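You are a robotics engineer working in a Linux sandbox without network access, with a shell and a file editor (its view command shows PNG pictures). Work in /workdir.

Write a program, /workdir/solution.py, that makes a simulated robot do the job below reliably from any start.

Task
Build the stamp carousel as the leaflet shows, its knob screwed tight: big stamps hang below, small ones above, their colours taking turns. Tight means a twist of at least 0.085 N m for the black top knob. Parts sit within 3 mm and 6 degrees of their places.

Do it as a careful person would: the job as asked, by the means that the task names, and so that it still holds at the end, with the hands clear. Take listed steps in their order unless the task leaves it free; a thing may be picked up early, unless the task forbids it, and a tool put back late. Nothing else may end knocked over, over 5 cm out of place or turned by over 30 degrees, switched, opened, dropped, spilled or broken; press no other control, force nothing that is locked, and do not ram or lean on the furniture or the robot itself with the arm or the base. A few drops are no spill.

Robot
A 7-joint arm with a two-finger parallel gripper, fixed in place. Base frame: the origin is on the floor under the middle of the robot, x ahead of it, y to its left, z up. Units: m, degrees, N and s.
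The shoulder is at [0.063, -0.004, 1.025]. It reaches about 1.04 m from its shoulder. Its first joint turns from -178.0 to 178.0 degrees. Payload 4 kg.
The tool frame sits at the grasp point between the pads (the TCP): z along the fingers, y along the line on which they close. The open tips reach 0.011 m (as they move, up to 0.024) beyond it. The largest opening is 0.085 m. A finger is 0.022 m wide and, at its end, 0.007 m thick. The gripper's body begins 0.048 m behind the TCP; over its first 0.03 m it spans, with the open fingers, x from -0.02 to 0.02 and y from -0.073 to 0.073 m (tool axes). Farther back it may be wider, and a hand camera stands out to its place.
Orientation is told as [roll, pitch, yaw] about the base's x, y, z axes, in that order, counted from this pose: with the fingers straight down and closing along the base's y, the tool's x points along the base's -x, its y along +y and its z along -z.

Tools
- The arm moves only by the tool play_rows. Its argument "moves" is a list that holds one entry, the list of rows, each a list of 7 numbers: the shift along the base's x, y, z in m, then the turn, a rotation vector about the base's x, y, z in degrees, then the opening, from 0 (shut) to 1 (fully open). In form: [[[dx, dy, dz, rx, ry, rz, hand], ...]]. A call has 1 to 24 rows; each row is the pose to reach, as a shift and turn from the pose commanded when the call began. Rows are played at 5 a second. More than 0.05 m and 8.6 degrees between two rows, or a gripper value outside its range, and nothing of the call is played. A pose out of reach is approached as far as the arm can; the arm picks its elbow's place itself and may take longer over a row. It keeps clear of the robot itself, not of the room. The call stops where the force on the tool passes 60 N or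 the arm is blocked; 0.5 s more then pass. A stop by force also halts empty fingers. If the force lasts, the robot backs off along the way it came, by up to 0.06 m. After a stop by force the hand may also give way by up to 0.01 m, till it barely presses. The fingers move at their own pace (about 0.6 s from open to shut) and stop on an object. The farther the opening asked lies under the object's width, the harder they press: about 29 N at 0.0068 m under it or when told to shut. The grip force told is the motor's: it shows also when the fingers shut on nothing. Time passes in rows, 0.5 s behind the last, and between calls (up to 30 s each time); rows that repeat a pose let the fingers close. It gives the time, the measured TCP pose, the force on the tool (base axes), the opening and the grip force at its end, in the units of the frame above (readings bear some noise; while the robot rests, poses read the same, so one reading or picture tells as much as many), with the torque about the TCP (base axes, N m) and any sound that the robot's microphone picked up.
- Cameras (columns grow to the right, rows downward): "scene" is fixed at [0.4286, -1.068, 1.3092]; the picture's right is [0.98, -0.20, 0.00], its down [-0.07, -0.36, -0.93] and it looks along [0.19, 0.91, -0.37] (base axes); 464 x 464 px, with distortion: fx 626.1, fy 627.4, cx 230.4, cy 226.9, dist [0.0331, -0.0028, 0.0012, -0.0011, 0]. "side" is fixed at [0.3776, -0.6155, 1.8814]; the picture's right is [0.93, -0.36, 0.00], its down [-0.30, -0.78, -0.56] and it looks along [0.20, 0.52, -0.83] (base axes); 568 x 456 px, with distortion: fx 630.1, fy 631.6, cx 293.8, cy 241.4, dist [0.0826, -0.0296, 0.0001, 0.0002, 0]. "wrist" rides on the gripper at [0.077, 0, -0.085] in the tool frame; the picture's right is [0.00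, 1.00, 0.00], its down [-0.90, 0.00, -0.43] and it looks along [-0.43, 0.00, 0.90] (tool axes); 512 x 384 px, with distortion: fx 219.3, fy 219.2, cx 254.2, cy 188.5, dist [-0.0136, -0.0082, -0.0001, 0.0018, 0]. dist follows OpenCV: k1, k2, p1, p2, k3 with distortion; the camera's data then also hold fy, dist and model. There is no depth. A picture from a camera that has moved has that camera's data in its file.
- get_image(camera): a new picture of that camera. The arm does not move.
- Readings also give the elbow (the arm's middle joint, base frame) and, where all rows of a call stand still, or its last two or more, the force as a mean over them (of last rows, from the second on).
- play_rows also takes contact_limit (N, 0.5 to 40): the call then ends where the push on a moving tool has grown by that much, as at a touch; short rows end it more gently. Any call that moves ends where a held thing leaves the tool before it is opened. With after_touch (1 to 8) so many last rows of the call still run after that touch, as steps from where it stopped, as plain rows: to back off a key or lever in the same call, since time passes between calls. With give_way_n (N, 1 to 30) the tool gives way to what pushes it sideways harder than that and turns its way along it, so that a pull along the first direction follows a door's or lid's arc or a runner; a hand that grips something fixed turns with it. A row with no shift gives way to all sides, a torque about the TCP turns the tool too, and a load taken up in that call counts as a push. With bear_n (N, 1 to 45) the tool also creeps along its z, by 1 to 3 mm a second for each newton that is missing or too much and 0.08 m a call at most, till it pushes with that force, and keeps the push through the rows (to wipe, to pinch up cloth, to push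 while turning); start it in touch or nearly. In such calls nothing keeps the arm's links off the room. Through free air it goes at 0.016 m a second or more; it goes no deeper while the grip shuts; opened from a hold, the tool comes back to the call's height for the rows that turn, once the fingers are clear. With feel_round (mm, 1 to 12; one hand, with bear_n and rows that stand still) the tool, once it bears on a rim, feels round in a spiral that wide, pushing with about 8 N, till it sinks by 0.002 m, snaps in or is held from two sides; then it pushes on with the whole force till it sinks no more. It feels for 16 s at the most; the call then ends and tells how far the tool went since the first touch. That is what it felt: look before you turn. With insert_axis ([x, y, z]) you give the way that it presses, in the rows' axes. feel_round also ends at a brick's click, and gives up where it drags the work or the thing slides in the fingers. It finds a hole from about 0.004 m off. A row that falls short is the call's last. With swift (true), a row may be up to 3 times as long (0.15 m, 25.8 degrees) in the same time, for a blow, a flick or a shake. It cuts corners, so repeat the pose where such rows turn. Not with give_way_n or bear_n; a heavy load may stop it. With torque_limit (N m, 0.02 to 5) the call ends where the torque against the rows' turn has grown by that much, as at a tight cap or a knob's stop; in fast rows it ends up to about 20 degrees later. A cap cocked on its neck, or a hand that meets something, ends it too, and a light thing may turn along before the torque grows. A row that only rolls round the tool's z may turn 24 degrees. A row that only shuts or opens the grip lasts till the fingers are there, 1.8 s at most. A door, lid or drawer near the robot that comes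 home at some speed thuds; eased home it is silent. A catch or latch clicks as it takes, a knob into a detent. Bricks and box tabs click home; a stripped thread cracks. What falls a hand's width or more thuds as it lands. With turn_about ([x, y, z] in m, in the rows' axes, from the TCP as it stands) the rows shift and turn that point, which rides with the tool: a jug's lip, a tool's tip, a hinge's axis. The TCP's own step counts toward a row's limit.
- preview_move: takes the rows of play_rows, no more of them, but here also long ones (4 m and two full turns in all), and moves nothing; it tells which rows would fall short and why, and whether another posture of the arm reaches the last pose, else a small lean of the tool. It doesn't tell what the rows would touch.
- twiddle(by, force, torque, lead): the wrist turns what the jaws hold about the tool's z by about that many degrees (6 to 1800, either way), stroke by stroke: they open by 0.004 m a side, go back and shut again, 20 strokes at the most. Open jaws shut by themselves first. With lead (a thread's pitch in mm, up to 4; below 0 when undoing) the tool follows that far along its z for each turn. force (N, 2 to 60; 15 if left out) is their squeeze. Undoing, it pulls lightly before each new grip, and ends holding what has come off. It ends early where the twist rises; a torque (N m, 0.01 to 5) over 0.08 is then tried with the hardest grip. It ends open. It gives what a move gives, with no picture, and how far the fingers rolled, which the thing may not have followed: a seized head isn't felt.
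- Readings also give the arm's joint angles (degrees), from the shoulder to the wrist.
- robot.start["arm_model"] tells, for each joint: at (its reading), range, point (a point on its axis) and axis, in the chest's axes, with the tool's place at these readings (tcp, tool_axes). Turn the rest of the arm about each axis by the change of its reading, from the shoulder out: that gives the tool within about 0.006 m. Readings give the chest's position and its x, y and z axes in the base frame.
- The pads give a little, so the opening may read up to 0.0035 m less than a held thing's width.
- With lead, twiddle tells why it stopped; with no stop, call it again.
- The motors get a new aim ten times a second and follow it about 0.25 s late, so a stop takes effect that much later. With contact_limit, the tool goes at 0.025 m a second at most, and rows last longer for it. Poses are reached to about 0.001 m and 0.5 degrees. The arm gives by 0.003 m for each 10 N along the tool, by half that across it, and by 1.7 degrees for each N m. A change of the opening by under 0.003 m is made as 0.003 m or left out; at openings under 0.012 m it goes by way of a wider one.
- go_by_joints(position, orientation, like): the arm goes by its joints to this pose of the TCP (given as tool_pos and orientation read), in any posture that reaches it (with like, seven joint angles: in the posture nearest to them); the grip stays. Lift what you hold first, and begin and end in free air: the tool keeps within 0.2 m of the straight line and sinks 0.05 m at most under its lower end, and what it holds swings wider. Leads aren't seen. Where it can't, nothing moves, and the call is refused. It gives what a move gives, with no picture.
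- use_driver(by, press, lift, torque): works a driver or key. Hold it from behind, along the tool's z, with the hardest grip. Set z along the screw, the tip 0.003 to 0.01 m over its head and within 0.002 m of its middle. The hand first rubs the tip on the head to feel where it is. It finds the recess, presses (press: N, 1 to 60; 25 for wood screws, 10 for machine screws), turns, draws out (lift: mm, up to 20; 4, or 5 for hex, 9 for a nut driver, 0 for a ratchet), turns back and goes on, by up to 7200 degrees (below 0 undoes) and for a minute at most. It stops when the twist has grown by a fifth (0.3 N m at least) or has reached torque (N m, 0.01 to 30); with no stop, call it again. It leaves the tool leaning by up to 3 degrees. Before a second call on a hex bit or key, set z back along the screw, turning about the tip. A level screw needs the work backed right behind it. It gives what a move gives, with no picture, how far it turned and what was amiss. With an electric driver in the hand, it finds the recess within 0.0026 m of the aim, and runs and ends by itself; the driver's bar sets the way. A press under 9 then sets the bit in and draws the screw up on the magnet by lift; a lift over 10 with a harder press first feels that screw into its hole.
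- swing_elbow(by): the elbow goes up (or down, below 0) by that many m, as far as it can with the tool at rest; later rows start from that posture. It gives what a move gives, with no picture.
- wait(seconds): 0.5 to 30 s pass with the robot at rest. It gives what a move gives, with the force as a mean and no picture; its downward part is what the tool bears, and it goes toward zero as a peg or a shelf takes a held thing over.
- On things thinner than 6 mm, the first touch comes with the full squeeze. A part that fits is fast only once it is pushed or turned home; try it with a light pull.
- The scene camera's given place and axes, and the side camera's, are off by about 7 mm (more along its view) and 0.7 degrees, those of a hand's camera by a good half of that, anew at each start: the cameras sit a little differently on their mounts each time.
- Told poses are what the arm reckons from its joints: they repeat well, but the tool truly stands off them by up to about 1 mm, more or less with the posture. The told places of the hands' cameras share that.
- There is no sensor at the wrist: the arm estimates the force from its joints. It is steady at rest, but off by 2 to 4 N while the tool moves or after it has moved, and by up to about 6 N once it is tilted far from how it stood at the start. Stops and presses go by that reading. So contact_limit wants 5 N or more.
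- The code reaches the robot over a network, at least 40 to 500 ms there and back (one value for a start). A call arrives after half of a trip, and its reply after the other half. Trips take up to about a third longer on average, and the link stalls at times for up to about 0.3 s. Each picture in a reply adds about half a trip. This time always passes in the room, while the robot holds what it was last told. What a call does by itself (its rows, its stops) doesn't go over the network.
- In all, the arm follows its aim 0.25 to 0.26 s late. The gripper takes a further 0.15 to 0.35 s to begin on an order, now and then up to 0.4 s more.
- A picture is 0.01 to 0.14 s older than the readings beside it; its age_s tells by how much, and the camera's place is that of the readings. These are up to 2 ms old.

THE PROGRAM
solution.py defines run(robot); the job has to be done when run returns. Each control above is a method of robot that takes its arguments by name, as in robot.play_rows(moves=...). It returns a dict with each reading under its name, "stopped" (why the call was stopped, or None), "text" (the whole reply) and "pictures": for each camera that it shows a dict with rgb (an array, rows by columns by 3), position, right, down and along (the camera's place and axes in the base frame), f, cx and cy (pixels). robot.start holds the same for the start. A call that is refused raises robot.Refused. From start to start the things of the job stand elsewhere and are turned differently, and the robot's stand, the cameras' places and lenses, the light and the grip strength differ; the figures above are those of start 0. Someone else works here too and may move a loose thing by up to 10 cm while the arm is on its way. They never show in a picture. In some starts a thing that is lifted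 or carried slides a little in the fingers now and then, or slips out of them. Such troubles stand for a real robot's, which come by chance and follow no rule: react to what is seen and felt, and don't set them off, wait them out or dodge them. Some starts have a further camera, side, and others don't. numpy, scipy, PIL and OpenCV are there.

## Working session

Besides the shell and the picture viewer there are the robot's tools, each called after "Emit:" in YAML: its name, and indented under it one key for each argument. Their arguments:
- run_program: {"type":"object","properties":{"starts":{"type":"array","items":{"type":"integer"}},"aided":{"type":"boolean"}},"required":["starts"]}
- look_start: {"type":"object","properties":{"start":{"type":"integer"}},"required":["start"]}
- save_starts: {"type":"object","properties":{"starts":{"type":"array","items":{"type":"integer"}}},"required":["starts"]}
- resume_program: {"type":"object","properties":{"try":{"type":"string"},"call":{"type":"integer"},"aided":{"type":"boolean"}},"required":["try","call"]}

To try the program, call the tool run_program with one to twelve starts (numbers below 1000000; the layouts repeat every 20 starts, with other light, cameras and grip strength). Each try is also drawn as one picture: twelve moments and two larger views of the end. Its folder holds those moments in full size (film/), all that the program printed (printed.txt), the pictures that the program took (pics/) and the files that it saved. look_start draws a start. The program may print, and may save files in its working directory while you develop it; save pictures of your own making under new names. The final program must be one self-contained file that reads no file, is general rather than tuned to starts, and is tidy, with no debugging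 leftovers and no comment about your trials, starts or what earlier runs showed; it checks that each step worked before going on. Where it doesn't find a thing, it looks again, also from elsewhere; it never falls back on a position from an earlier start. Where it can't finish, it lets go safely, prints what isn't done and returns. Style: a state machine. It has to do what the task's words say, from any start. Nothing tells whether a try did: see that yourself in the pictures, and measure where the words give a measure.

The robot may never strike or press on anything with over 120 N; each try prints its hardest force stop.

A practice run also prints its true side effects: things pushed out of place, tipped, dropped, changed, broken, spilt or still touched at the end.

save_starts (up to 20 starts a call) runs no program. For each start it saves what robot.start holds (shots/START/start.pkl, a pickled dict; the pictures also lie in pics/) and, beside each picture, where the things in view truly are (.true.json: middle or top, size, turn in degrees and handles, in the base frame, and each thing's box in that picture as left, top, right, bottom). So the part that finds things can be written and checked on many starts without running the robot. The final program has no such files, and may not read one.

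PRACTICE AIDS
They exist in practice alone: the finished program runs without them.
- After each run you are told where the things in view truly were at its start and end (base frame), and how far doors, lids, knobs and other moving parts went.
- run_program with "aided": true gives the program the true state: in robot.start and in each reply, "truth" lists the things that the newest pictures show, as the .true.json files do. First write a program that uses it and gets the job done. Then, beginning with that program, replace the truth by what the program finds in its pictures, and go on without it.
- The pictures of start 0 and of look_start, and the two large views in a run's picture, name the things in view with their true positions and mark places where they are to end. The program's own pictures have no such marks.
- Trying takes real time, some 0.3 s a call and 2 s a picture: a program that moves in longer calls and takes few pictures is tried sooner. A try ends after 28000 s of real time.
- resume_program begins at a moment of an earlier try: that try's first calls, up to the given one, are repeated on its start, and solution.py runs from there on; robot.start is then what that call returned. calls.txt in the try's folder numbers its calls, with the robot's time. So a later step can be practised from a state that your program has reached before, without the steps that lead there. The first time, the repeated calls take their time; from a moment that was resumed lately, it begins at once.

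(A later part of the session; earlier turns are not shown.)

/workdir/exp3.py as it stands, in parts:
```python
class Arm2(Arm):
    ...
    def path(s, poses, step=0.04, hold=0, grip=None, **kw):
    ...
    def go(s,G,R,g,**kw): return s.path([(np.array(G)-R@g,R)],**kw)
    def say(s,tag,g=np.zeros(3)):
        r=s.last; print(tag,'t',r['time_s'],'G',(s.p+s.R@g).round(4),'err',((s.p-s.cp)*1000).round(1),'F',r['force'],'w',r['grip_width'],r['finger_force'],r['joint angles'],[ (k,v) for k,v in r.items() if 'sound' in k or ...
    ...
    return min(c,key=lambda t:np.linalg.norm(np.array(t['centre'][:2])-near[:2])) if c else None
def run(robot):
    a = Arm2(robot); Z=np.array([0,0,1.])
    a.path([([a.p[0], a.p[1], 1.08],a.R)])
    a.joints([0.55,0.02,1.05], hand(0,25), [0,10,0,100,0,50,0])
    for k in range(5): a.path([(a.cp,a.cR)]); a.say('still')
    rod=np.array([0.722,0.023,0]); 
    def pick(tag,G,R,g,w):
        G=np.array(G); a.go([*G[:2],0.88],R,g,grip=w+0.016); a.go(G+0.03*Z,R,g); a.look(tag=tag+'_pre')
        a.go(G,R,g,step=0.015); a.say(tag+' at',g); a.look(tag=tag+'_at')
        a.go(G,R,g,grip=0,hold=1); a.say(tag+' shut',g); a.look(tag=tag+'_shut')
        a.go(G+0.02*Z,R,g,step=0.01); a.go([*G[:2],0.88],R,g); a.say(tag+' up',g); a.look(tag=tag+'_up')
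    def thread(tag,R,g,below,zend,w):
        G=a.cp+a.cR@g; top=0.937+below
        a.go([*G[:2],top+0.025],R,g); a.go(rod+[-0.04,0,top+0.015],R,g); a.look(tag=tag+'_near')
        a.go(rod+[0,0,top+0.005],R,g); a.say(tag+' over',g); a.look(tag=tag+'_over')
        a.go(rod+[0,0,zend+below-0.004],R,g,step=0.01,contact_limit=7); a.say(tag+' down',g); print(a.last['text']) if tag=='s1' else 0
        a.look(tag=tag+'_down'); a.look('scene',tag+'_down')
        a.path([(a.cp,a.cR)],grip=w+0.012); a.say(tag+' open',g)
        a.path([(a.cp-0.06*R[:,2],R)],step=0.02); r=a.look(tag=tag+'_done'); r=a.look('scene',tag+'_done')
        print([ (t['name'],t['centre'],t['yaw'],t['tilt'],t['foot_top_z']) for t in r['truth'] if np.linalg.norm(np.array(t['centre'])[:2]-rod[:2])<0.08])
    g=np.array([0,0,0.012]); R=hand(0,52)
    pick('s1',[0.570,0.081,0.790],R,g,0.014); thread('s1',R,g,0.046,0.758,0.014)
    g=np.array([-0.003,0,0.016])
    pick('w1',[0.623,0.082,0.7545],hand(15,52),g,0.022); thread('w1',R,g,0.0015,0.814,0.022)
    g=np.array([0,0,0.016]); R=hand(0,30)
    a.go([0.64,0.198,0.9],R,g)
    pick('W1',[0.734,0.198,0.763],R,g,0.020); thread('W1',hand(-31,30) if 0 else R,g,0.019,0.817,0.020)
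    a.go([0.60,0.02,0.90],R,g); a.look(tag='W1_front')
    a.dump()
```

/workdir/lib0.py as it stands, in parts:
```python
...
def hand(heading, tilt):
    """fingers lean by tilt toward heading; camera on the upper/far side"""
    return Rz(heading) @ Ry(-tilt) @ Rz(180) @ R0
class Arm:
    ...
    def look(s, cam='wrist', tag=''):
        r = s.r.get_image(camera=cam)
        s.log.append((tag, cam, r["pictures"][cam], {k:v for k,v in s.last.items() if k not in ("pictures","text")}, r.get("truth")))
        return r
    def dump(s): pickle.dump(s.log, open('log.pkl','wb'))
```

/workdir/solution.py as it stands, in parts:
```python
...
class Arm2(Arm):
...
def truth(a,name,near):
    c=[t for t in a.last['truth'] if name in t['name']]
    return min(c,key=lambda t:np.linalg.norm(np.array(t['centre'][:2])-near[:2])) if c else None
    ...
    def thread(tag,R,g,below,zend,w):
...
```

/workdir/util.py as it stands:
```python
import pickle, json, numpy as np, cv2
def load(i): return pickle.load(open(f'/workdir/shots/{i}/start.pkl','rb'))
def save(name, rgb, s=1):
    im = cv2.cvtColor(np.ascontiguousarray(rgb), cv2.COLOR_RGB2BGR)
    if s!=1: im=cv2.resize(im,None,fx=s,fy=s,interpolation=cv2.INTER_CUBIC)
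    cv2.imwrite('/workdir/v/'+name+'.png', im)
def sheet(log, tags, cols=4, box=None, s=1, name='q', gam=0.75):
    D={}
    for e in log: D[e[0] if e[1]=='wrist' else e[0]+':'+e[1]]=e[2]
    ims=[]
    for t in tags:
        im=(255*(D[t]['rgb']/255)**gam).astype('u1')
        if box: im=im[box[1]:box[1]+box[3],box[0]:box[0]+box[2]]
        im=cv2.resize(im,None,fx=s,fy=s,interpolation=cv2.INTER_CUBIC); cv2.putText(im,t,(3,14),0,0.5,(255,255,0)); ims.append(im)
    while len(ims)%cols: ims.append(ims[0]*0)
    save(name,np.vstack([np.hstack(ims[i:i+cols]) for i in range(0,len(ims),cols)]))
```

View /workdir/v/q.png

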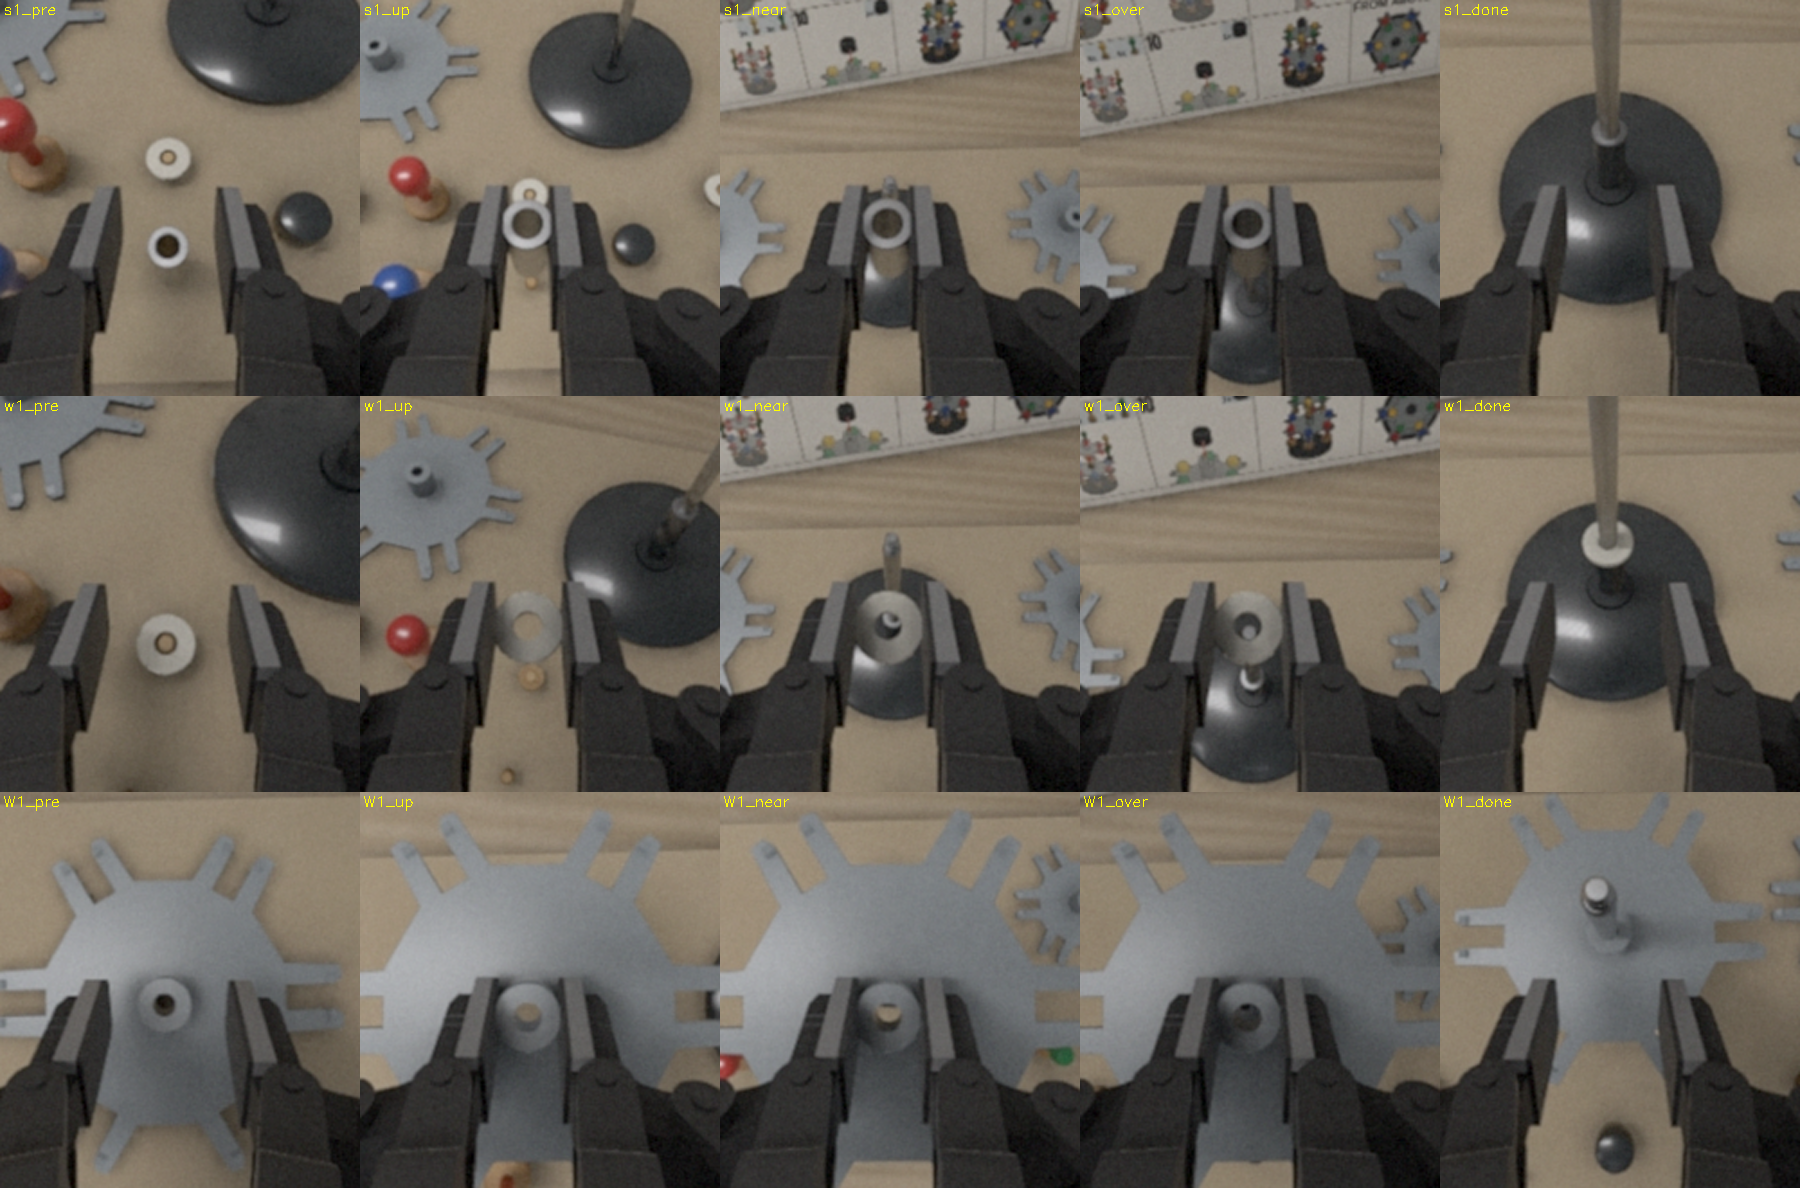

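```bash
cd /workdir
python3 - <<'EOF'
src=open('/workdir/exp3.py').read()
head=src[:src.index('def run(robot):')]
body=src[src.index("    def pick("):src.index("    g=np.array([0,0,0.012])")]
open('/workdir/exp4.py','w').write(head+'''def run(robot):
    a = Arm2(robot); Z=np.array([0,0,1.]); rod=np.array([0.722,0.023,0]); 
'''+body+'''
    def u(d): return np.array([np.cos(np.radians(d)),np.sin(np.radians(d)),0])
    def report(r):
        for t in r['truth']:
            d=np.array(t['centre'])-rod
            if np.linalg.norm(d[:2])<0.08 and ('stamp' in t['name'] or 'foot' in t['name']): print('    ',t['name'],round(np.linalg.norm(d[:2])*1000,1),round(np.degrees(np.arctan2(d[1],d[0]))),t['yaw'],t['tilt'],t['foot_top_z'])
    def hang(tag,xy,gh,w,seat,zp,sink):
        R=hand(0,15); g=np.array([0,0,0.018])
        G=np.array([*xy,0.744+gh]); a.go([*xy,0.85],R,g,grip=w+0.016); a.look(tag=tag+'_pre')
        a.go(G,R,g,step=0.02); a.go(G,R,g,grip=0,hold=1); a.say(tag+' shut',g)
        z=zp+gh-sink
        a.go([*xy,max(0.875,z+0.01)],R,g); a.look(tag=tag+'_up')
        e=rod+u(151)*(seat+0.032)
        a.go(e+Z*max(0.875,z+0.01),R,g); a.go(e+Z*(z+0.007),R,g); a.look(tag=tag+'_entry')
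        a.go(rod+u(151)*seat+Z*(z+0.007),R,g,step=0.005); a.say(tag+' in',g); a.look(tag=tag+'_in')
        a.path([(rod+u(d)*seat+Z*(z+0.007)-R@g,R) for d in np.arange(156,212,5)]); a.look(tag=tag+'_turned')
        a.go(rod+u(211)*seat+Z*(z+0.001),R,g,step=0.003); a.say(tag+' low',g); a.look(tag=tag+'_low')
        a.path([(a.cp,a.cR)],grip=w+0.010)
        a.path([(a.cp-0.03*R[:,2],R)],step=0.015); a.look(tag=tag+'_done'); report(a.look('scene',tag+'_done'))
    for k,xy in enumerate([(0.564,0.147),(0.622,0.148),(0.562,0.209),(0.62,0.21),(0.618,0.272),(0.56,0.271)]):
        hang('B%d'%k,xy,0.050,0.020,0.058,0.823,0.039)
    a.dump()
''')
EOF
cat lib0.py exp4.py > solution.py
```

```text
(no output)
```

Emit:
resume_program:
  try: "005_start0"
  call: 76
  aided: true

```text
start 0: the program ran to its end; ended at 223 s after 114 calls; force stops 0; side effects: none; picture: runs/006_start0/film.png
truly, at the start (base frame, m): carousel foot middle [0.722, 0.023, 0.841], turned -89.0 degrees; steel sleeve middle [0.57, 0.081, 0.772], turned -89.0 degrees; white washer middle [0.623, 0.082, 0.754], turned -89.0 degrees; big stamp wheel middle [0.734, 0.198, 0.756], turned -89.0 degrees; big red stamp middle [0.622, 0.148, 0.773], turned -89.0 degrees; big blue stamp middle [0.564, 0.147, 0.773], turned -89.0 degrees; big red stamp middle [0.62, 0.21, 0.773], turned -89.0 degrees; big blue stamp middle [0.562, 0.209, 0.773], turned -89.0 degrees; big red stamp middle [0.56, 0.271, 0.773], turned -89.0 degrees; big blue stamp middle [0.618, 0.272, 0.773], turned -89.0 degrees; steel sleeve middle [0.573, -0.043, 0.772], turned -89.0 degrees; white washer middle [0.626, -0.041, 0.754], turned -89.0 degrees; small stamp wheel middle [0.751, -0.141,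 0.756], turned -89.0 degrees; small green stamp middle [0.628, -0.107, 0.768], turned -89.0 degrees; small yellow stamp middle [0.57, -0.109, 0.768], turned -89.0 degrees; small green stamp middle [0.63, -0.169, 0.768], turned -89.0 degrees
truly, at the end (base frame, m): carousel foot middle [0.722, 0.023, 0.841], turned -89.0 degrees; steel sleeve middle [0.722, 0.023, 0.788], turned -88.0 degrees; white washer middle [0.722, 0.022, 0.817], turned 92.0 degrees; big stamp wheel middle [0.722, 0.023, 0.831], turned -90.0 degrees; big red stamp middle [0.723, 0.08, 0.81], turned 149.0 degrees; big blue stamp middle [0.672, 0.052, 0.81], turned -150.0 degrees; big red stamp middle [0.772, -0.006, 0.81], turned 30.0 degrees; big blue stamp middle [0.772, 0.051, 0.81], turned 90.0 degrees; big red stamp middle [0.672, -0.007, 0.81], turned -90.0 degrees; big blue stamp middle [0.722, -0.035, 0.81], turned -30.0 degrees; steel sleeve middle [0.573, -0.043, 0.772], turned -89.0 degrees; white washer middle [0.626, -0.041, 0.754], turned -89.0 degrees; small stamp wheel middle [0.751, -0.141, 0.756], turned -89.0 degrees; small green stamp middle [0.628, -0.107, 0.768], turned -89.0 degrees; small yellow stamp middle [0.57, -0.109, 0.768], turned -89.0 degrees; small green stamp middle [0.63, -0.169, 0.768], turned -89.0 degrees
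p wheel 0.0 0 90.0 2 [0.816, 0.846]
     big red stamp 57.0 -90 -31.0 2 [0.778, 0.838]
     big blue stamp 58.2 -29 31.0 2 [0.779, 0.839]
     big blue stamp 57.8 -150 -90.0 2 [0.78, 0.839]
B3 shut t 164.4 G [0.6199 0.2113 0.7942] err [-0.   1.2  0.2] F [-1.4, 1.1, 2.2] w 0.0205 28.9 [28.7, 44.0, 8.3, 89.8, -0.1, 32.7, -23.4] []
B3 in t 172.4 G [0.6715 0.0513 0.8418] err [0.3 0.1 0.8] F [-1.7, 0.7, -0.1] w 0.0205 29.2 [8.4, 40.8, 5.2, 85.3, -3.6, 39.2, -2.5] []
B3 low t 177.3 G [ 0.6722 -0.0064  0.8352] err [-0.   0.4  0.2] F [-2.2, -0.7, 2.3] w 0.0205 28.6 [1.0, 41.2, 3.3, 85.9, -4.2, 38.1, 4.1] []
     carousel foot 0.0 0 -89.0 0 [0.744, 0.937]
     big stamp wheel 0.0 0 150.0 2 [0.816, 0.846]
     big red stamp 56.9 -31 29.0 2 [0.779, 0.838]
     big blue stamp 58.3 31 91.0 2 [0.78, 0.839]
     big red stamp 57.8 -150 -90.0 2 [0.781, 0.84]
     big blue stamp 57.0 -90 -30.0 2 [0.779, 0.838]
B4 shut t 185.9 G [0.6182 0.2724 0.7941] err [0.3 0.4 0.1] F [-0.4, -0.1, 1.1] w 0.0205 28.7 [35.5, 46.8, 10.2, 83.7, -0.5, 36.9, -29.0] []
B4 in t 192.7 G [0.6712 0.0519 0.8412] err [-0.   0.7  0.2] F [-2.1, 0.1, -0.8] w 0.0205 28.8 [8.0, 40.8, 4.6, 85.5, -3.2, 39.0, -2.8] []
B4 low t 197.6 G [ 0.6722 -0.0063  0.8352] err [-0.1  0.5  0.2] F [-1.3, -0.2, 0.7] w 0.0205 28.2 [0.6, 41.2, 2.7, 86.0, -3.8, 38.0, 3.9] []
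     carousel foot 0.0 0 -89.0 0 [0.744, 0.937]
     big stamp wheel 0.0 0 -150.0 0 [0.818, 0.844]
     big red stamp 57.3 29 89.0 0 [0.78, 0.839]
     big blue stamp 58.0 90 150.0 0 [0.781, 0.839]
     big red stamp 58.0 -90 -30.0 0 [0.781, 0.839]
     big blue stamp 57.8 -30 30.0 0 [0.78, 0.839]
     big blue stamp 58.3 -149 -89.0 0 [0.781, 0.839]
B5 shut t 206.2 G [0.5602 0.2718 0.7944] err [0.2 0.7 0.4] F [0.2, 1.7, -1.3] w 0.0205 28.9 [40.5, 41.8, 12.1, 95.3, -0.6, 30.7, -31.9] []
B5 in t 213.7 G [0.6716 0.052  0.8407] err [ 0.3  0.8 -0.3] F [-1.9, 1.2, -0.9] w 0.0205 28.8 [8.7, 40.9, 5.7, 85.4, -4.3, 39.0, -1.9] []
B5 low t 219.4 G [ 0.6722 -0.006   0.8348] err [-0.1  0.8 -0.2] F [-2.4, 0.5, 1.9] w 0.0205 29.3 [1.3, 41.2, 3.7, 86.1, -5.0, 38.0, 4.7] []
     carousel foot 0.0 0 -89.0 0 [0.744, 0.937]
     big stamp wheel 0.0 0 -90.0 0 [0.819, 0.843]
     big red stamp 57.0 89 149.0 0 [0.781, 0.839]
     big blue stamp 57.8 150 -150.0 0 [0.781, 0.839]
     big red stamp 57.8 -30 30.0 0 [0.781, 0.839]
     big blue stamp 57.3 29 90.0 0 [0.781, 0.839]
     big red stamp 58.3 -149 -90.0 0 [0.781, 0.839]
     big blue stamp 58.0 -90 -30.0 0 [0.781, 0.839]
```

```bash
cd /workdir; tail -2 runs/006_start0/calls.txt; python3 - <<'EOF'
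src=open('/workdir/exp4.py').read()
i=src.index("    for k,xy in enumerate([(0.564")
open('/workdir/exp5.py','w').write(src[:i]+'''
    g=np.array([0,0,0.012]); R=hand(0,40)
    a.go([0.6,-0.02,0.89],R,g)
    pick('s2',[0.573,-0.043,0.790],R,g,0.014); thread('s2',R,g,0.046,0.843,0.014)
    g=np.array([0,0,0.019]); R=hand(0,15)
    a.go([0.6,-0.04,0.92],R,g)
    pick('w2',[0.626,-0.041,0.7545],R,g,0.022); thread('w2',R,g,0.0015,0.899,0.022)
    g=np.array([0,0,0.016]); R=hand(0,30)
    a.go([0.68,-0.141,0.96],R,g,grip=0.04); a.go([0.74,-0.141,0.82],R,g); a.last=dict(a.last,truth=a.look('side')['truth'])
    t=truth(a,'small stamp wheel',rod); print(t)
    pick('W2',[*t['centre'][:2],0.763],R,g,0.020); thread('W2',hand(-89-t['yaw'],30),g,0.019,0.902,0.020)
    a.go([0.60,0.0,0.96],R,g)
    for k,xy in enumerate([(0.570,-0.109),(0.628,-0.107),(0.572,-0.171),(0.630,-0.169),(0.632,-0.231),(0.574,-0.233)]):
        hang('S%d'%k,xy,0.0425,0.016,0.040,0.906,0.0335)
    g=np.array([0,0,0.016]); R=hand(0,0)
    a.go([0.6,0.02,0.95],R,g)
    pick('K',[0.5918,0.0196,0.757],R,g,0.024)
    a.go([0.6,0.02,0.97],R,g); a.go(rod+Z*0.96,R,g); a.say('K over',g); a.look(tag='K_over')
    a.dump()
''')
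EOF
cat lib0.py exp5.py > solution.py;  python3 -c "
from util import *
L=pickle.load(open('runs/006_start0/log.pkl','rb'))
sheet(L,[a+'_'+b for a in ('B0','B3') for b in ('pre','entry','in','done')],4,None,0.95)"
```

```text
189 222.1 s get_image
190 222.3 s get_image
```

View /workdir/v/q.png

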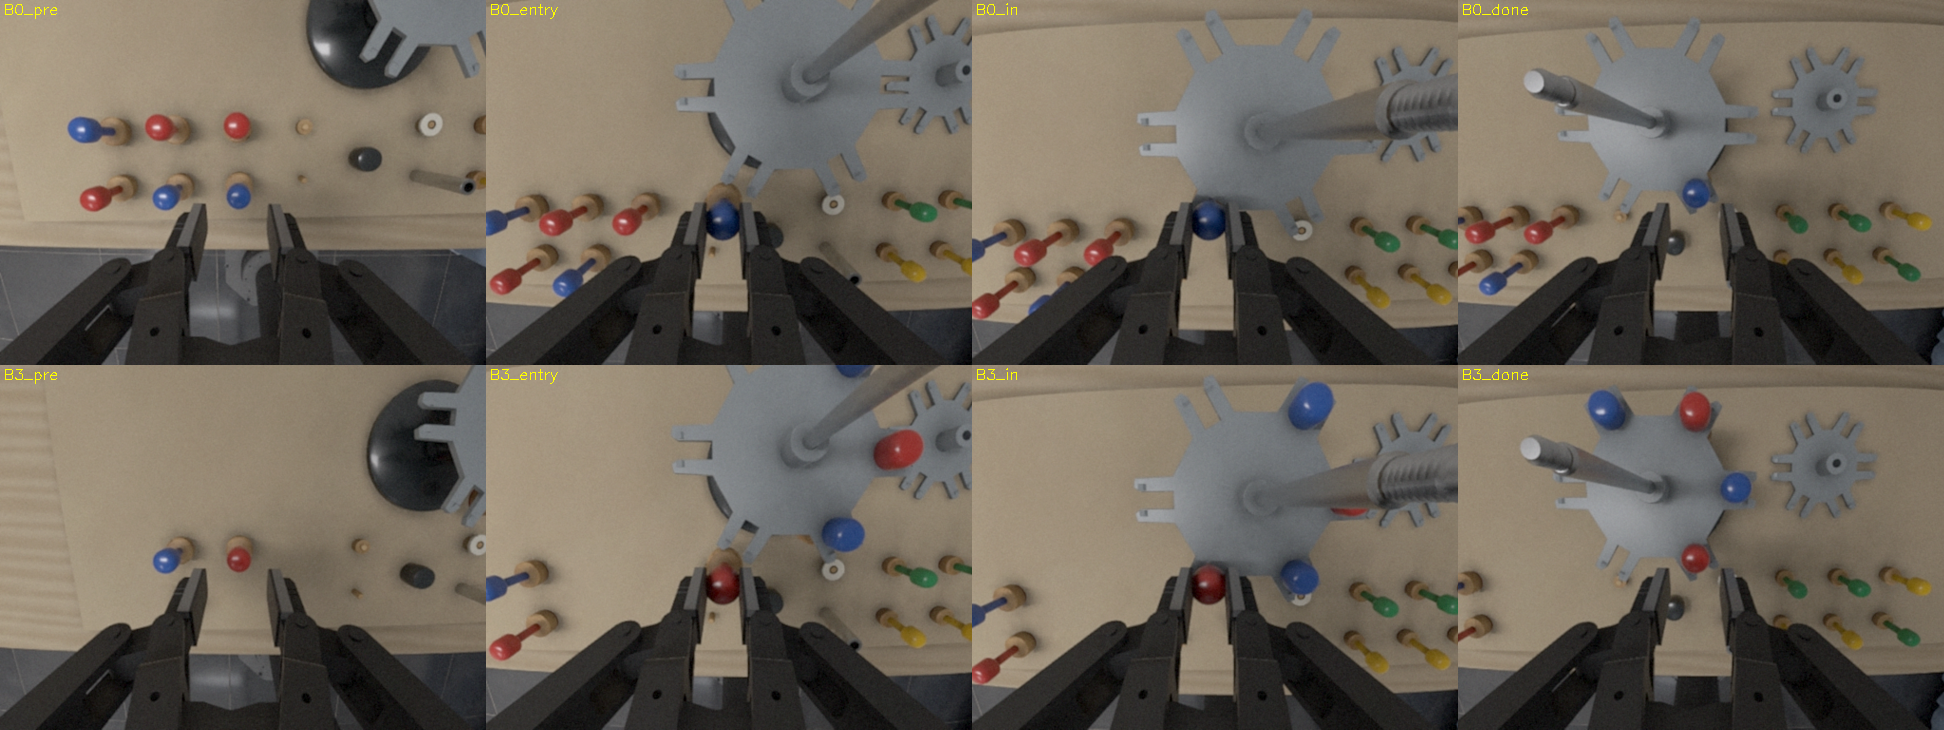

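```bash
cd /workdir; python3 - <<'EOF'
s=open('/workdir/exp5.py').read()
s=s.replace("""R=hand(0,0)
    a.go([0.6,0.02,0.95],R,g)""","""R=hand(0,0)
    a.go([0.57,0.02,0.97],R,g); a.go([0.57,0.02,0.97],hand(80,0),g); R=hand(160,0); a.go([0.59,0.02,0.97],R,g); a.say('K turn',g)""")
s=s.replace("a.go([0.6,0.02,0.97],R,g); a.go(rod+Z*0.96","a.go([0.59,0.02,0.97],R,g); a.go([0.62,0.02,0.97],hand(80,0),g); R=hand(0,0); a.go([0.66,0.02,0.97],R,g); a.look(tag='K_near'); a.go(rod+Z*0.96")
open('/workdir/exp5.py','w').write(s)
EOF
cat lib0.py exp5.py > solution.py
```

```text
(no output)
```

Emit:
resume_program:
  try: "006_start0"
  call: 190
  aided: true

```text
start 0: the program ran to its end; ended at 455 s after 205 calls; force stops 0; side effects: stamp knob is still touched; picture: runs/007_start0/film.png
truly, at the start (base frame, m): carousel foot middle [0.722, 0.023, 0.841], turned -89.0 degrees; steel sleeve middle [0.57, 0.081, 0.772], turned -89.0 degrees; white washer middle [0.623, 0.082, 0.754], turned -89.0 degrees; big stamp wheel middle [0.734, 0.198, 0.756], turned -89.0 degrees; big red stamp middle [0.622, 0.148, 0.773], turned -89.0 degrees; big blue stamp middle [0.564, 0.147, 0.773], turned -89.0 degrees; big red stamp middle [0.62, 0.21, 0.773], turned -89.0 degrees; big blue stamp middle [0.562, 0.209, 0.773], turned -89.0 degrees; big red stamp middle [0.56, 0.271, 0.773], turned -89.0 degrees; big blue stamp middle [0.618, 0.272, 0.773], turned -89.0 degrees; steel sleeve middle [0.573, -0.043, 0.772], turned -89.0 degrees; white washer middle [0.626, -0.041, 0.754], turned -89.0 degrees; small stamp wheel middle [0.751, -0.141, 0.756], turned -89.0 degrees; small green stamp middle [0.628, -0.107, 0.768], turned -89.0 degrees; small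 yellow stamp middle [0.57, -0.109, 0.768], turned -89.0 degrees; small green stamp middle [0.63, -0.169, 0.768], turned -89.0 degrees
truly, at the end (base frame, m): carousel foot middle [0.722, 0.023, 0.841], turned -89.0 degrees; steel sleeve middle [0.722, 0.023, 0.788], turned -88.0 degrees; big stamp wheel middle [0.722, 0.023, 0.831], turned -88.0 degrees; big red stamp middle [0.721, 0.08, 0.81], turned 151.0 degrees; big blue stamp middle [0.671, 0.051, 0.81], turned -148.0 degrees; big red stamp middle [0.773, -0.004, 0.81], turned 32.0 degrees; big blue stamp middle [0.771, 0.053, 0.81], turned 92.0 degrees; big red stamp middle [0.673, -0.009, 0.81], turned -88.0 degrees; big blue stamp middle [0.724, -0.035, 0.81], turned -27.0 degrees; steel sleeve middle [0.722, 0.023, 0.871], turned -87.0 degrees; white washer middle [0.722, 0.022, 0.9], turned 143.0 degrees; small stamp wheel middle [0.722, 0.022, 0.914], turned -151.0 degrees; small green stamp middle [0.723, 0.063, 0.896], turned 150.0 degrees; small yellow stamp middle [0.591, -0.065, 0.768], turned -89.0 degrees; small green stamp middle [0.756, 0.002, 0.896], turned 29.0 degrees; small yellow stamp middle [0.756, 0.042, 0.896], turned 90.0 degrees
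2 G [0.6882 0.0023 0.9162] err [ 0.4 -0.1  0.2] F [-2.0, 0.7, 1.3] w 0.0166 28.8 [-5.8, 38.0, -10.6, 76.2, 9.0, 51.4, -6.4] []
     carousel foot 0.0 0 -89.0 0 [0.744, 0.937]
     big stamp wheel 0.0 0 -88.0 0 [0.819, 0.843]
     big red stamp 57.0 91 151.0 0 [0.781, 0.839]
     big blue stamp 58.2 151 -148.0 0 [0.781, 0.839]
     big red stamp 58.2 -29 31.0 0 [0.781, 0.839]
     big blue stamp 57.5 31 91.0 0 [0.781, 0.839]
     big red stamp 58.0 -148 -89.0 0 [0.781, 0.839]
     big blue stamp 58.0 -88 -28.0 0 [0.781, 0.839]
     small stamp wheel 1.0 -90 150.0 0 [0.902, 0.926]
     small green stamp 40.3 30 91.0 0 [0.872, 0.92]
     small green stamp 40.0 -89 -30.0 0 [0.872, 0.92]
     small yellow stamp 39.4 -30 31.0 0 [0.872, 0.92]
S5 shut t 411.8 G [ 0.5742 -0.2329  0.7873] err [0.2 0.1 0.8] F [-3.0, 0.1, -0.6] w 0.0166 29.0 [-38.3, 43.0, -15.2, 96.5, 6.8, 28.2, 22.7] []
S5 in t 421.4 G [0.6868 0.0416 0.9215] err [-0.3 -0.8 -0.5] F [-3.3, -0.8, -1.1] w 0.0166 28.7 [-2.7, 37.9, -12.5, 75.5, 11.7, 52.7, -12.2] []
S5 low t 426.3 G [0.6877 0.0027 0.9158] err [-0.1  0.3 -0.2] F [0.0, -0.2, 1.1] w 0.0166 28.7 [-7.0, 38.2, -12.9, 76.3, 10.9, 51.5, -7.8] []
     carousel foot 0.0 0 -89.0 0 [0.744, 0.937]
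     big stamp wheel 0.0 0 -88.0 0 [0.819, 0.843]
     big red stamp 57.0 91 151.0 0 [0.781, 0.839]
     big blue stamp 57.7 152 -148.0 0 [0.781, 0.839]
     big red stamp 57.7 -28 32.0 0 [0.781, 0.839]
     big blue stamp 57.5 31 92.0 0 [0.781, 0.839]
     big red stamp 58.5 -147 -88.0 0 [0.781, 0.839]
     big blue stamp 58.1 -87 -27.0 0 [0.781, 0.839]
     small stamp wheel 1.0 -90 -151.0 0 [0.902, 0.926]
     small green stamp 40.0 89 150.0 0 [0.872, 0.92]
     small green stamp 40.0 -32 29.0 0 [0.872, 0.92]
     small yellow stamp 38.9 29 90.0 0 [0.872, 0.92]
K turn t 436.7 G [0.5903 0.0196 0.9697] err [ 0.3 -0.5 -0.3] F [-5.1, 0.3, -1.6] w 0.0263 0.1 [-23.6, 41.9, -51.4, 71.4, 31.6, 80.9, 135.3] []
K at t 441.1 G [0.5918 0.0201 0.757 ] err [0.  0.4 0. ] F [-2.1, -0.5, 1.4] w 0.0403 0.1 [-21.3, 56.5, -42.6, 86.4, 43.5, 54.6, 125.5] []
K shut t 443.0 G [0.5918 0.0199 0.7573] err [0.  0.2 0.3] F [-2.1, -0.7, 1.7] w 0.0263 28.7 [-21.3, 56.5, -42.6, 86.5, 43.5, 54.6, 125.5] []
K up t 445.9 G [0.5915 0.0194 0.8802] err [-0.3 -0.3  0.2] F [-0.7, -1.8, -2.3] w 0.0263 29.1 [-23.6, 47.1, -48.6, 80.0, 35.7, 68.9, 131.4] []
K over t 454.8 G [0.7225 0.0226 0.9605] err [ 0.4 -0.4  0.5] F [-3.0, -1.6, -0.2] w 0.0263 28.7 [-0.9, 56.4, -12.0, 29.4, 10.0, 94.5, -4.9] []
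```

```bash
cd /workdir
tail -1 runs/007_start0/calls.txt; grep -v '^     ' runs/007_start0/printed.txt | cut -c1-130 | head -30; python3 -c "
from util import *
L=pickle.load(open('runs/007_start0/log.pkl','rb'))
sheet(L,['s2_pre','s2_done','w2_up','w2_done','W2_up','W2_done','S0_pre','S1_entry','S4_entry','S5_done','K_pre','K_up'],4,None,0.95)"
python3 - <<'EOF'
src=open('/workdir/exp3.py').read()
head=src[:src.index('def run(robot):')]
open('/workdir/exp6.py','w').write(head+'''def run(robot):
    a = Arm2(robot); Z=np.array([0,0,1.]); rod=np.array([0.722,0.0227,0]); a.grip=0
    g=np.array([0,0,0.016]); R=hand(0,0)
    def rep(tag):
        r=a.look('side',tag); a.look(tag=tag)
        print([ (t['name'],t['centre'],t['yaw'],t['tilt']) for t in r['truth'] if 'foot' in t['name'] or 'wheel' in t['name'] or 'knob' in t['name']])
    a.go(rod+Z*0.955,R,g); a.say('over',g)
    a.go(rod+Z*0.935,R,g,step=0.002,contact_limit=5); a.say('down',g); rep('down')
    for k in range(4):
        a.last=robot.twiddle(by=720,force=15,torque=0.12,lead=1.0); print(a.last['text'].split('chest axes')[-1]); a.say('tw',g); print({k:v for k,v in a.last.items() if k not in ('truth','text','pictures')}); rep('tw%d'%k)
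    a.dump()
''')
EOF
cat lib0.py exp6.py > solution.py
```

```text
395 454.9 s get_image
s2 at t 228.2 G [ 0.573  -0.0428  0.7903] err [0.  0.2 0.3] F [-0.7, 0.8, 2.2] w 0.0295 0.1 [-17.0, 40.8, -11.9, 132.6, -1.6, -32.
s2 shut t 230.0 G [ 0.573  -0.043   0.7902] err [0.  0.  0.2] F [-0.6, 0.7, 2.3] w 0.0133 28.6 [-17.1, 40.8, -11.9, 132.6, -1.6, -
s2 up t 232.9 G [ 0.5722 -0.0428  0.8804] err [-0.8  0.2  0.4] F [0.8, -0.5, -1.5] w 0.0133 28.6 [-19.1, 25.0, -14.0, 129.6, -1.9,
s2 over t 237.7 G [0.7217 0.0229 0.9873] err [-0.3 -0.1 -0.7] F [-0.1, -1.5, 0.4] w 0.0133 28.9 [0.0, 26.9, -3.9, 95.2, 11.6, 18.3
   STOP stopped in row 11: the force on the tool changed by as much as was asked; the commanded pose now lies on the row's line, a
s2 down t 243.3 G [0.7218 0.0235 0.889 ] err [0. 0. 0.] F [1.1, 0.1, 2.4] w 0.0133 29.2 [4.4, 35.4, 2.4, 102.3, 12.5, 2.4, -15.1] 
s2 open t 245.2 G [0.7218 0.0234 0.8889] err [ 0.  -0.1 -0.1] F [1.2, 0.2, 1.7] w 0.0263 0.1 [4.4, 35.4, 2.4, 102.3, 12.5, 2.4, -1
[('carousel foot', [0.722, 0.023, 0.841], -89.0, 0, [0.744, 0.937]), ('steel sleeve', [0.722, 0.023, 0.788], -88.0, 0, [0.76, 0.81
w2 at t 252.6 G [ 0.6259 -0.041   0.754 ] err [-0.1  0.  -0.6] F [-1.9, -0.1, 0.9] w 0.0385 0.0 [-9.6, 45.0, -7.1, 98.8, 10.1, 21.
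w2 shut t 254.4 G [ 0.626  -0.0411  0.7539] err [ 0.  -0.1 -0.7] F [-1.7, -0.1, 0.8] w 0.0209 28.1 [-9.6, 45.0, -7.1, 98.8, 10.1, 
w2 up t 258.0 G [ 0.6263 -0.0413  0.8786] err [ 0.3 -0.3 -1.5] F [-1.9, 1.7, 0.2] w 0.0209 29.1 [-11.8, 33.3, -10.4, 92.7, 7.4, 39
w2 over t 263.2 G [0.7224 0.0227 0.9425] err [ 0.3 -0.3 -1.1] F [-4.0, 0.3, 0.8] w 0.0209 28.9 [-2.3, 41.1, -9.1, 64.8, 8.1, 59.5,
w2 down t 266.0 G [0.7217 0.0228 0.8996] err [-0.4 -0.2  3. ] F [-2.4, 1.5, 6.5] w 0.0209 29.1 [-2.3, 43.0, -8.7, 69.5, 8.5, 52.8,
w2 open t 268.3 G [0.7214 0.0227 0.8996] err [-0.7 -0.3  3. ] F [-0.9, 0.4, 0.8] w 0.0338 0.1 [-2.3, 42.9, -8.7, 69.6, 8.4, 52.7, 
[('carousel foot', [0.722, 0.023, 0.841], -89.0, 0, [0.744, 0.937]), ('steel sleeve', [0.722, 0.023, 0.788], -88.0, 0, [0.76, 0.81
{'name': 'small stamp wheel', 'centre': [0.751, -0.141, 0.756], 'size': [0.113, 0.109, 0.024], 'yaw': -89.0, 'tilt': 0, 'foot_top_
W2 at t 278.1 G [ 0.751  -0.1415  0.762 ] err [ 0.  -0.5 -1. ] F [-2.1, 2.5, 1.9] w 0.036 0.1 [-21.7, 54.0, -11.5, 84.5, 3.0, 13.2
W2 shut t 279.9 G [ 0.7509 -0.1415  0.7621] err [-0.1 -0.5 -0.9] F [-1.8, 2.2, 2.0] w 0.0191 29.3 [-21.7, 54.0, -11.5, 84.5, 3.0, 
W2 up t 282.9 G [ 0.7504 -0.1414  0.8791] err [-0.6 -0.4 -0.9] F [-1.0, -1.1, -0.5] w 0.0191 28.8 [-22.2, 43.4, -12.5, 80.7, 2.0, 
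W2 over t 287.7 G [0.7223 0.0224 0.9607] err [ 0.3 -0.6 -0.3] F [-2.8, 0.7, -1.2] w 0.0191 29.0 [-0.7, 31.6, -4.9, 85.1, 7.1, 33.6
   STOP stopped in row 5: the force on the tool changed by as much as was asked; the commanded pose now lies on the row's line, as
W2 down t 290.7 G [0.7219 0.0228 0.9194] err [0. 0. 0.] F [2.5, 0.9, 2.5] w 0.0191 29.4 [0.0, 34.3, -4.0, 88.8, 7.7, 27.2, -8.6] [
W2 open t 292.5 G [0.7215 0.0216 0.9196] err [-0.4 -1.2  0.2] F [1.6, -1.0, 0.1] w 0.0324 0.2 [-0.2, 34.3, -4.0, 88.8, 7.7, 27.1, 
[('carousel foot', [0.722, 0.023, 0.841], -89.0, 0, [0.744, 0.937]), ('steel sleeve', [0.722, 0.023, 0.788], -88.0, 0, [0.76, 0.81
S0 shut t 303.2 G [ 0.5704 -0.109   0.7868] err [0.4 0.  0.3] F [-0.3, -0.2, 0.1] w 0.0166 28.9 [-19.7, 37.9, -7.8, 106.7, 3.6, 20
   STOP stopped in row 3: the held thing left the tool; the commanded pose is now the measured one [-0.0403 -0.075   0.0008]
S0 in t 310.2 G [0.6866 0.042  0.9218] err [-0.4 -0.4 -0.2] F [-1.7, 1.2, 0.3] w 0.0 21.9 [0.8, 37.5, -6.2, 75.4, 6.3, 52.6, -8.4]
S0 low t 315.2 G [0.6876 0.0029 0.9158] err [-0.1  0.5 -0.2] F [-2.0, -1.0, 0.0] w 0.0 21.4 [-3.6, 37.7, -6.7, 76.2, 5.5, 51.4, -4
S1 shut t 324.2 G [ 0.6284 -0.107   0.7865] err [0.5 0.  0. ] F [-0.9, -0.7, 0.5] w 0.0166 28.6 [-17.5, 42.9, -7.7, 95.0, 4.2, 27.
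S1 in t 332.7 G [0.6869 0.0425 0.9218] err [-0.1  0.1 -0.2] F [-1.0, -1.0, -0.5] w 0.0166 28.6 [1.1, 37.5, -5.8, 75.3, 6.1, 52.6, 
```

View /workdir/v/q.png

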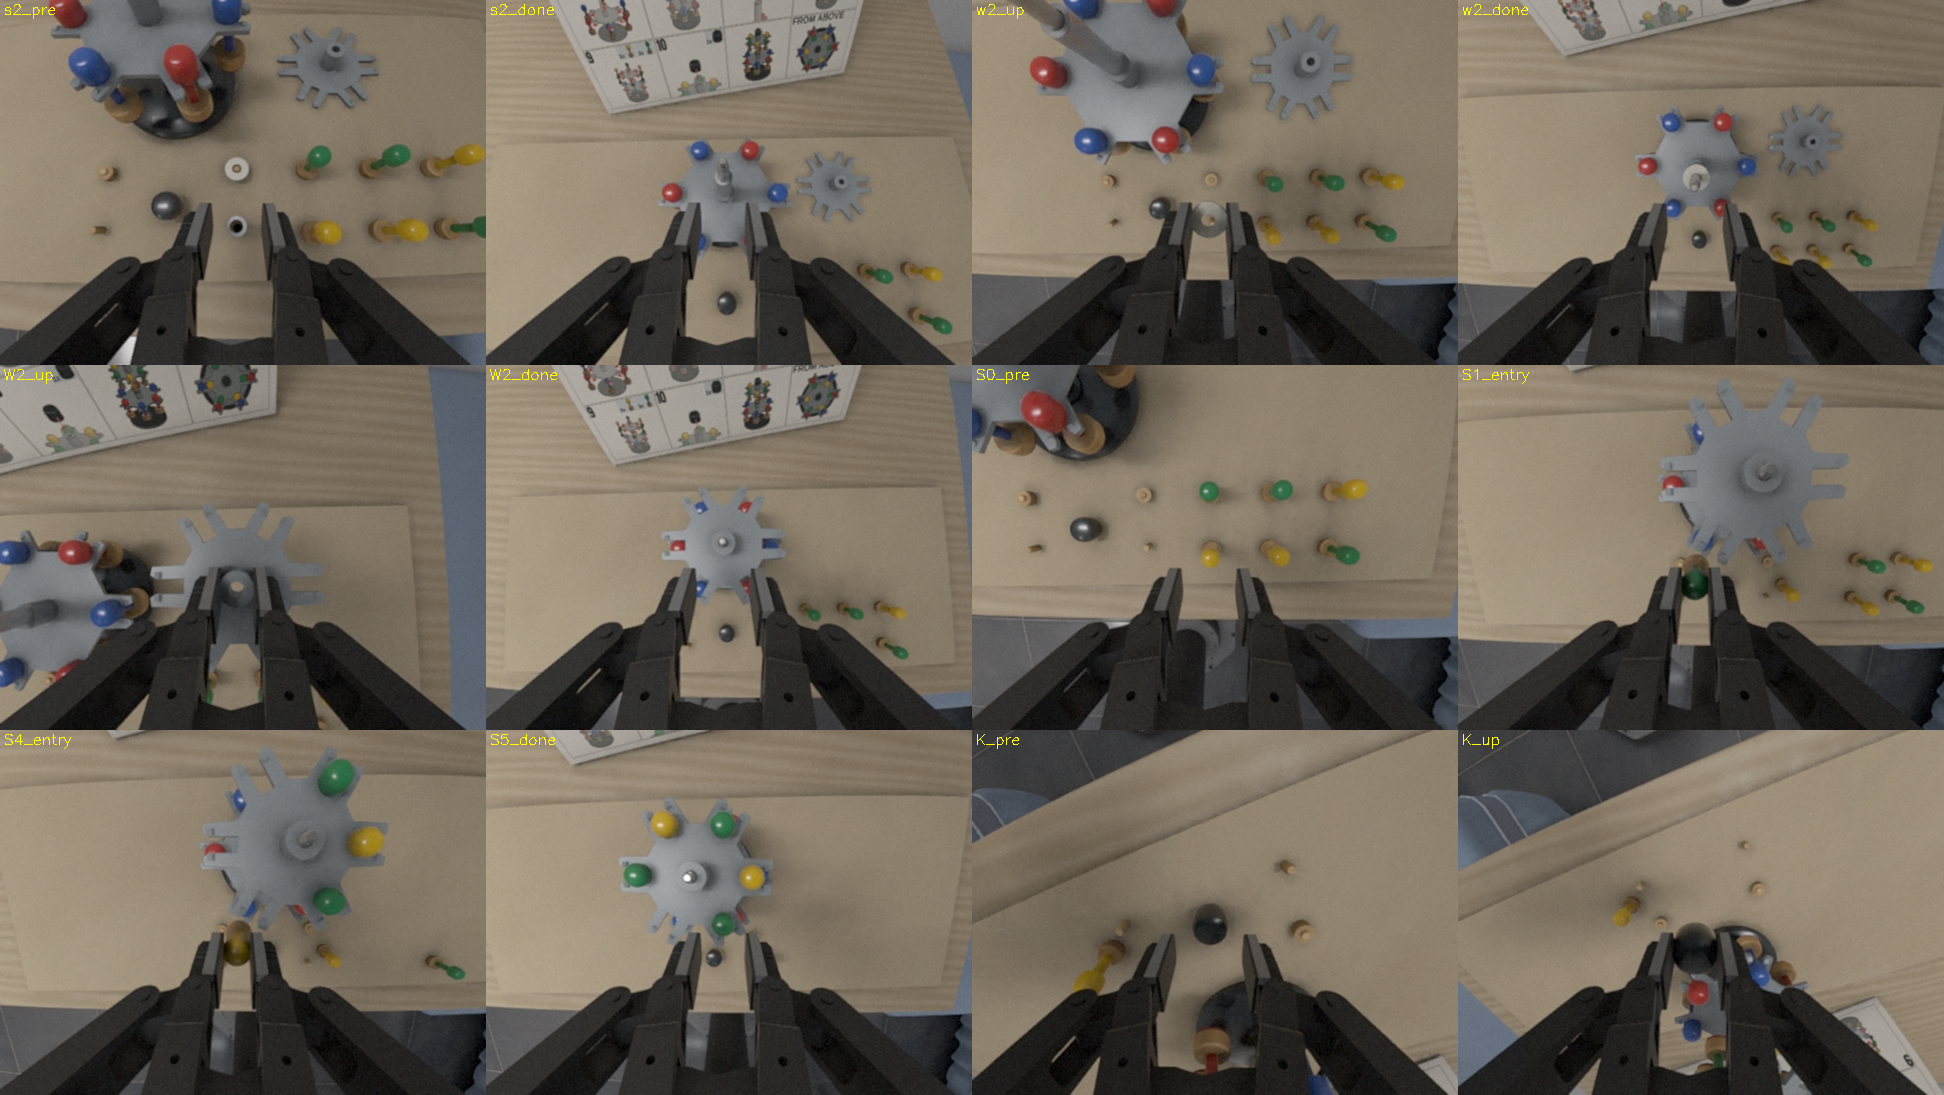

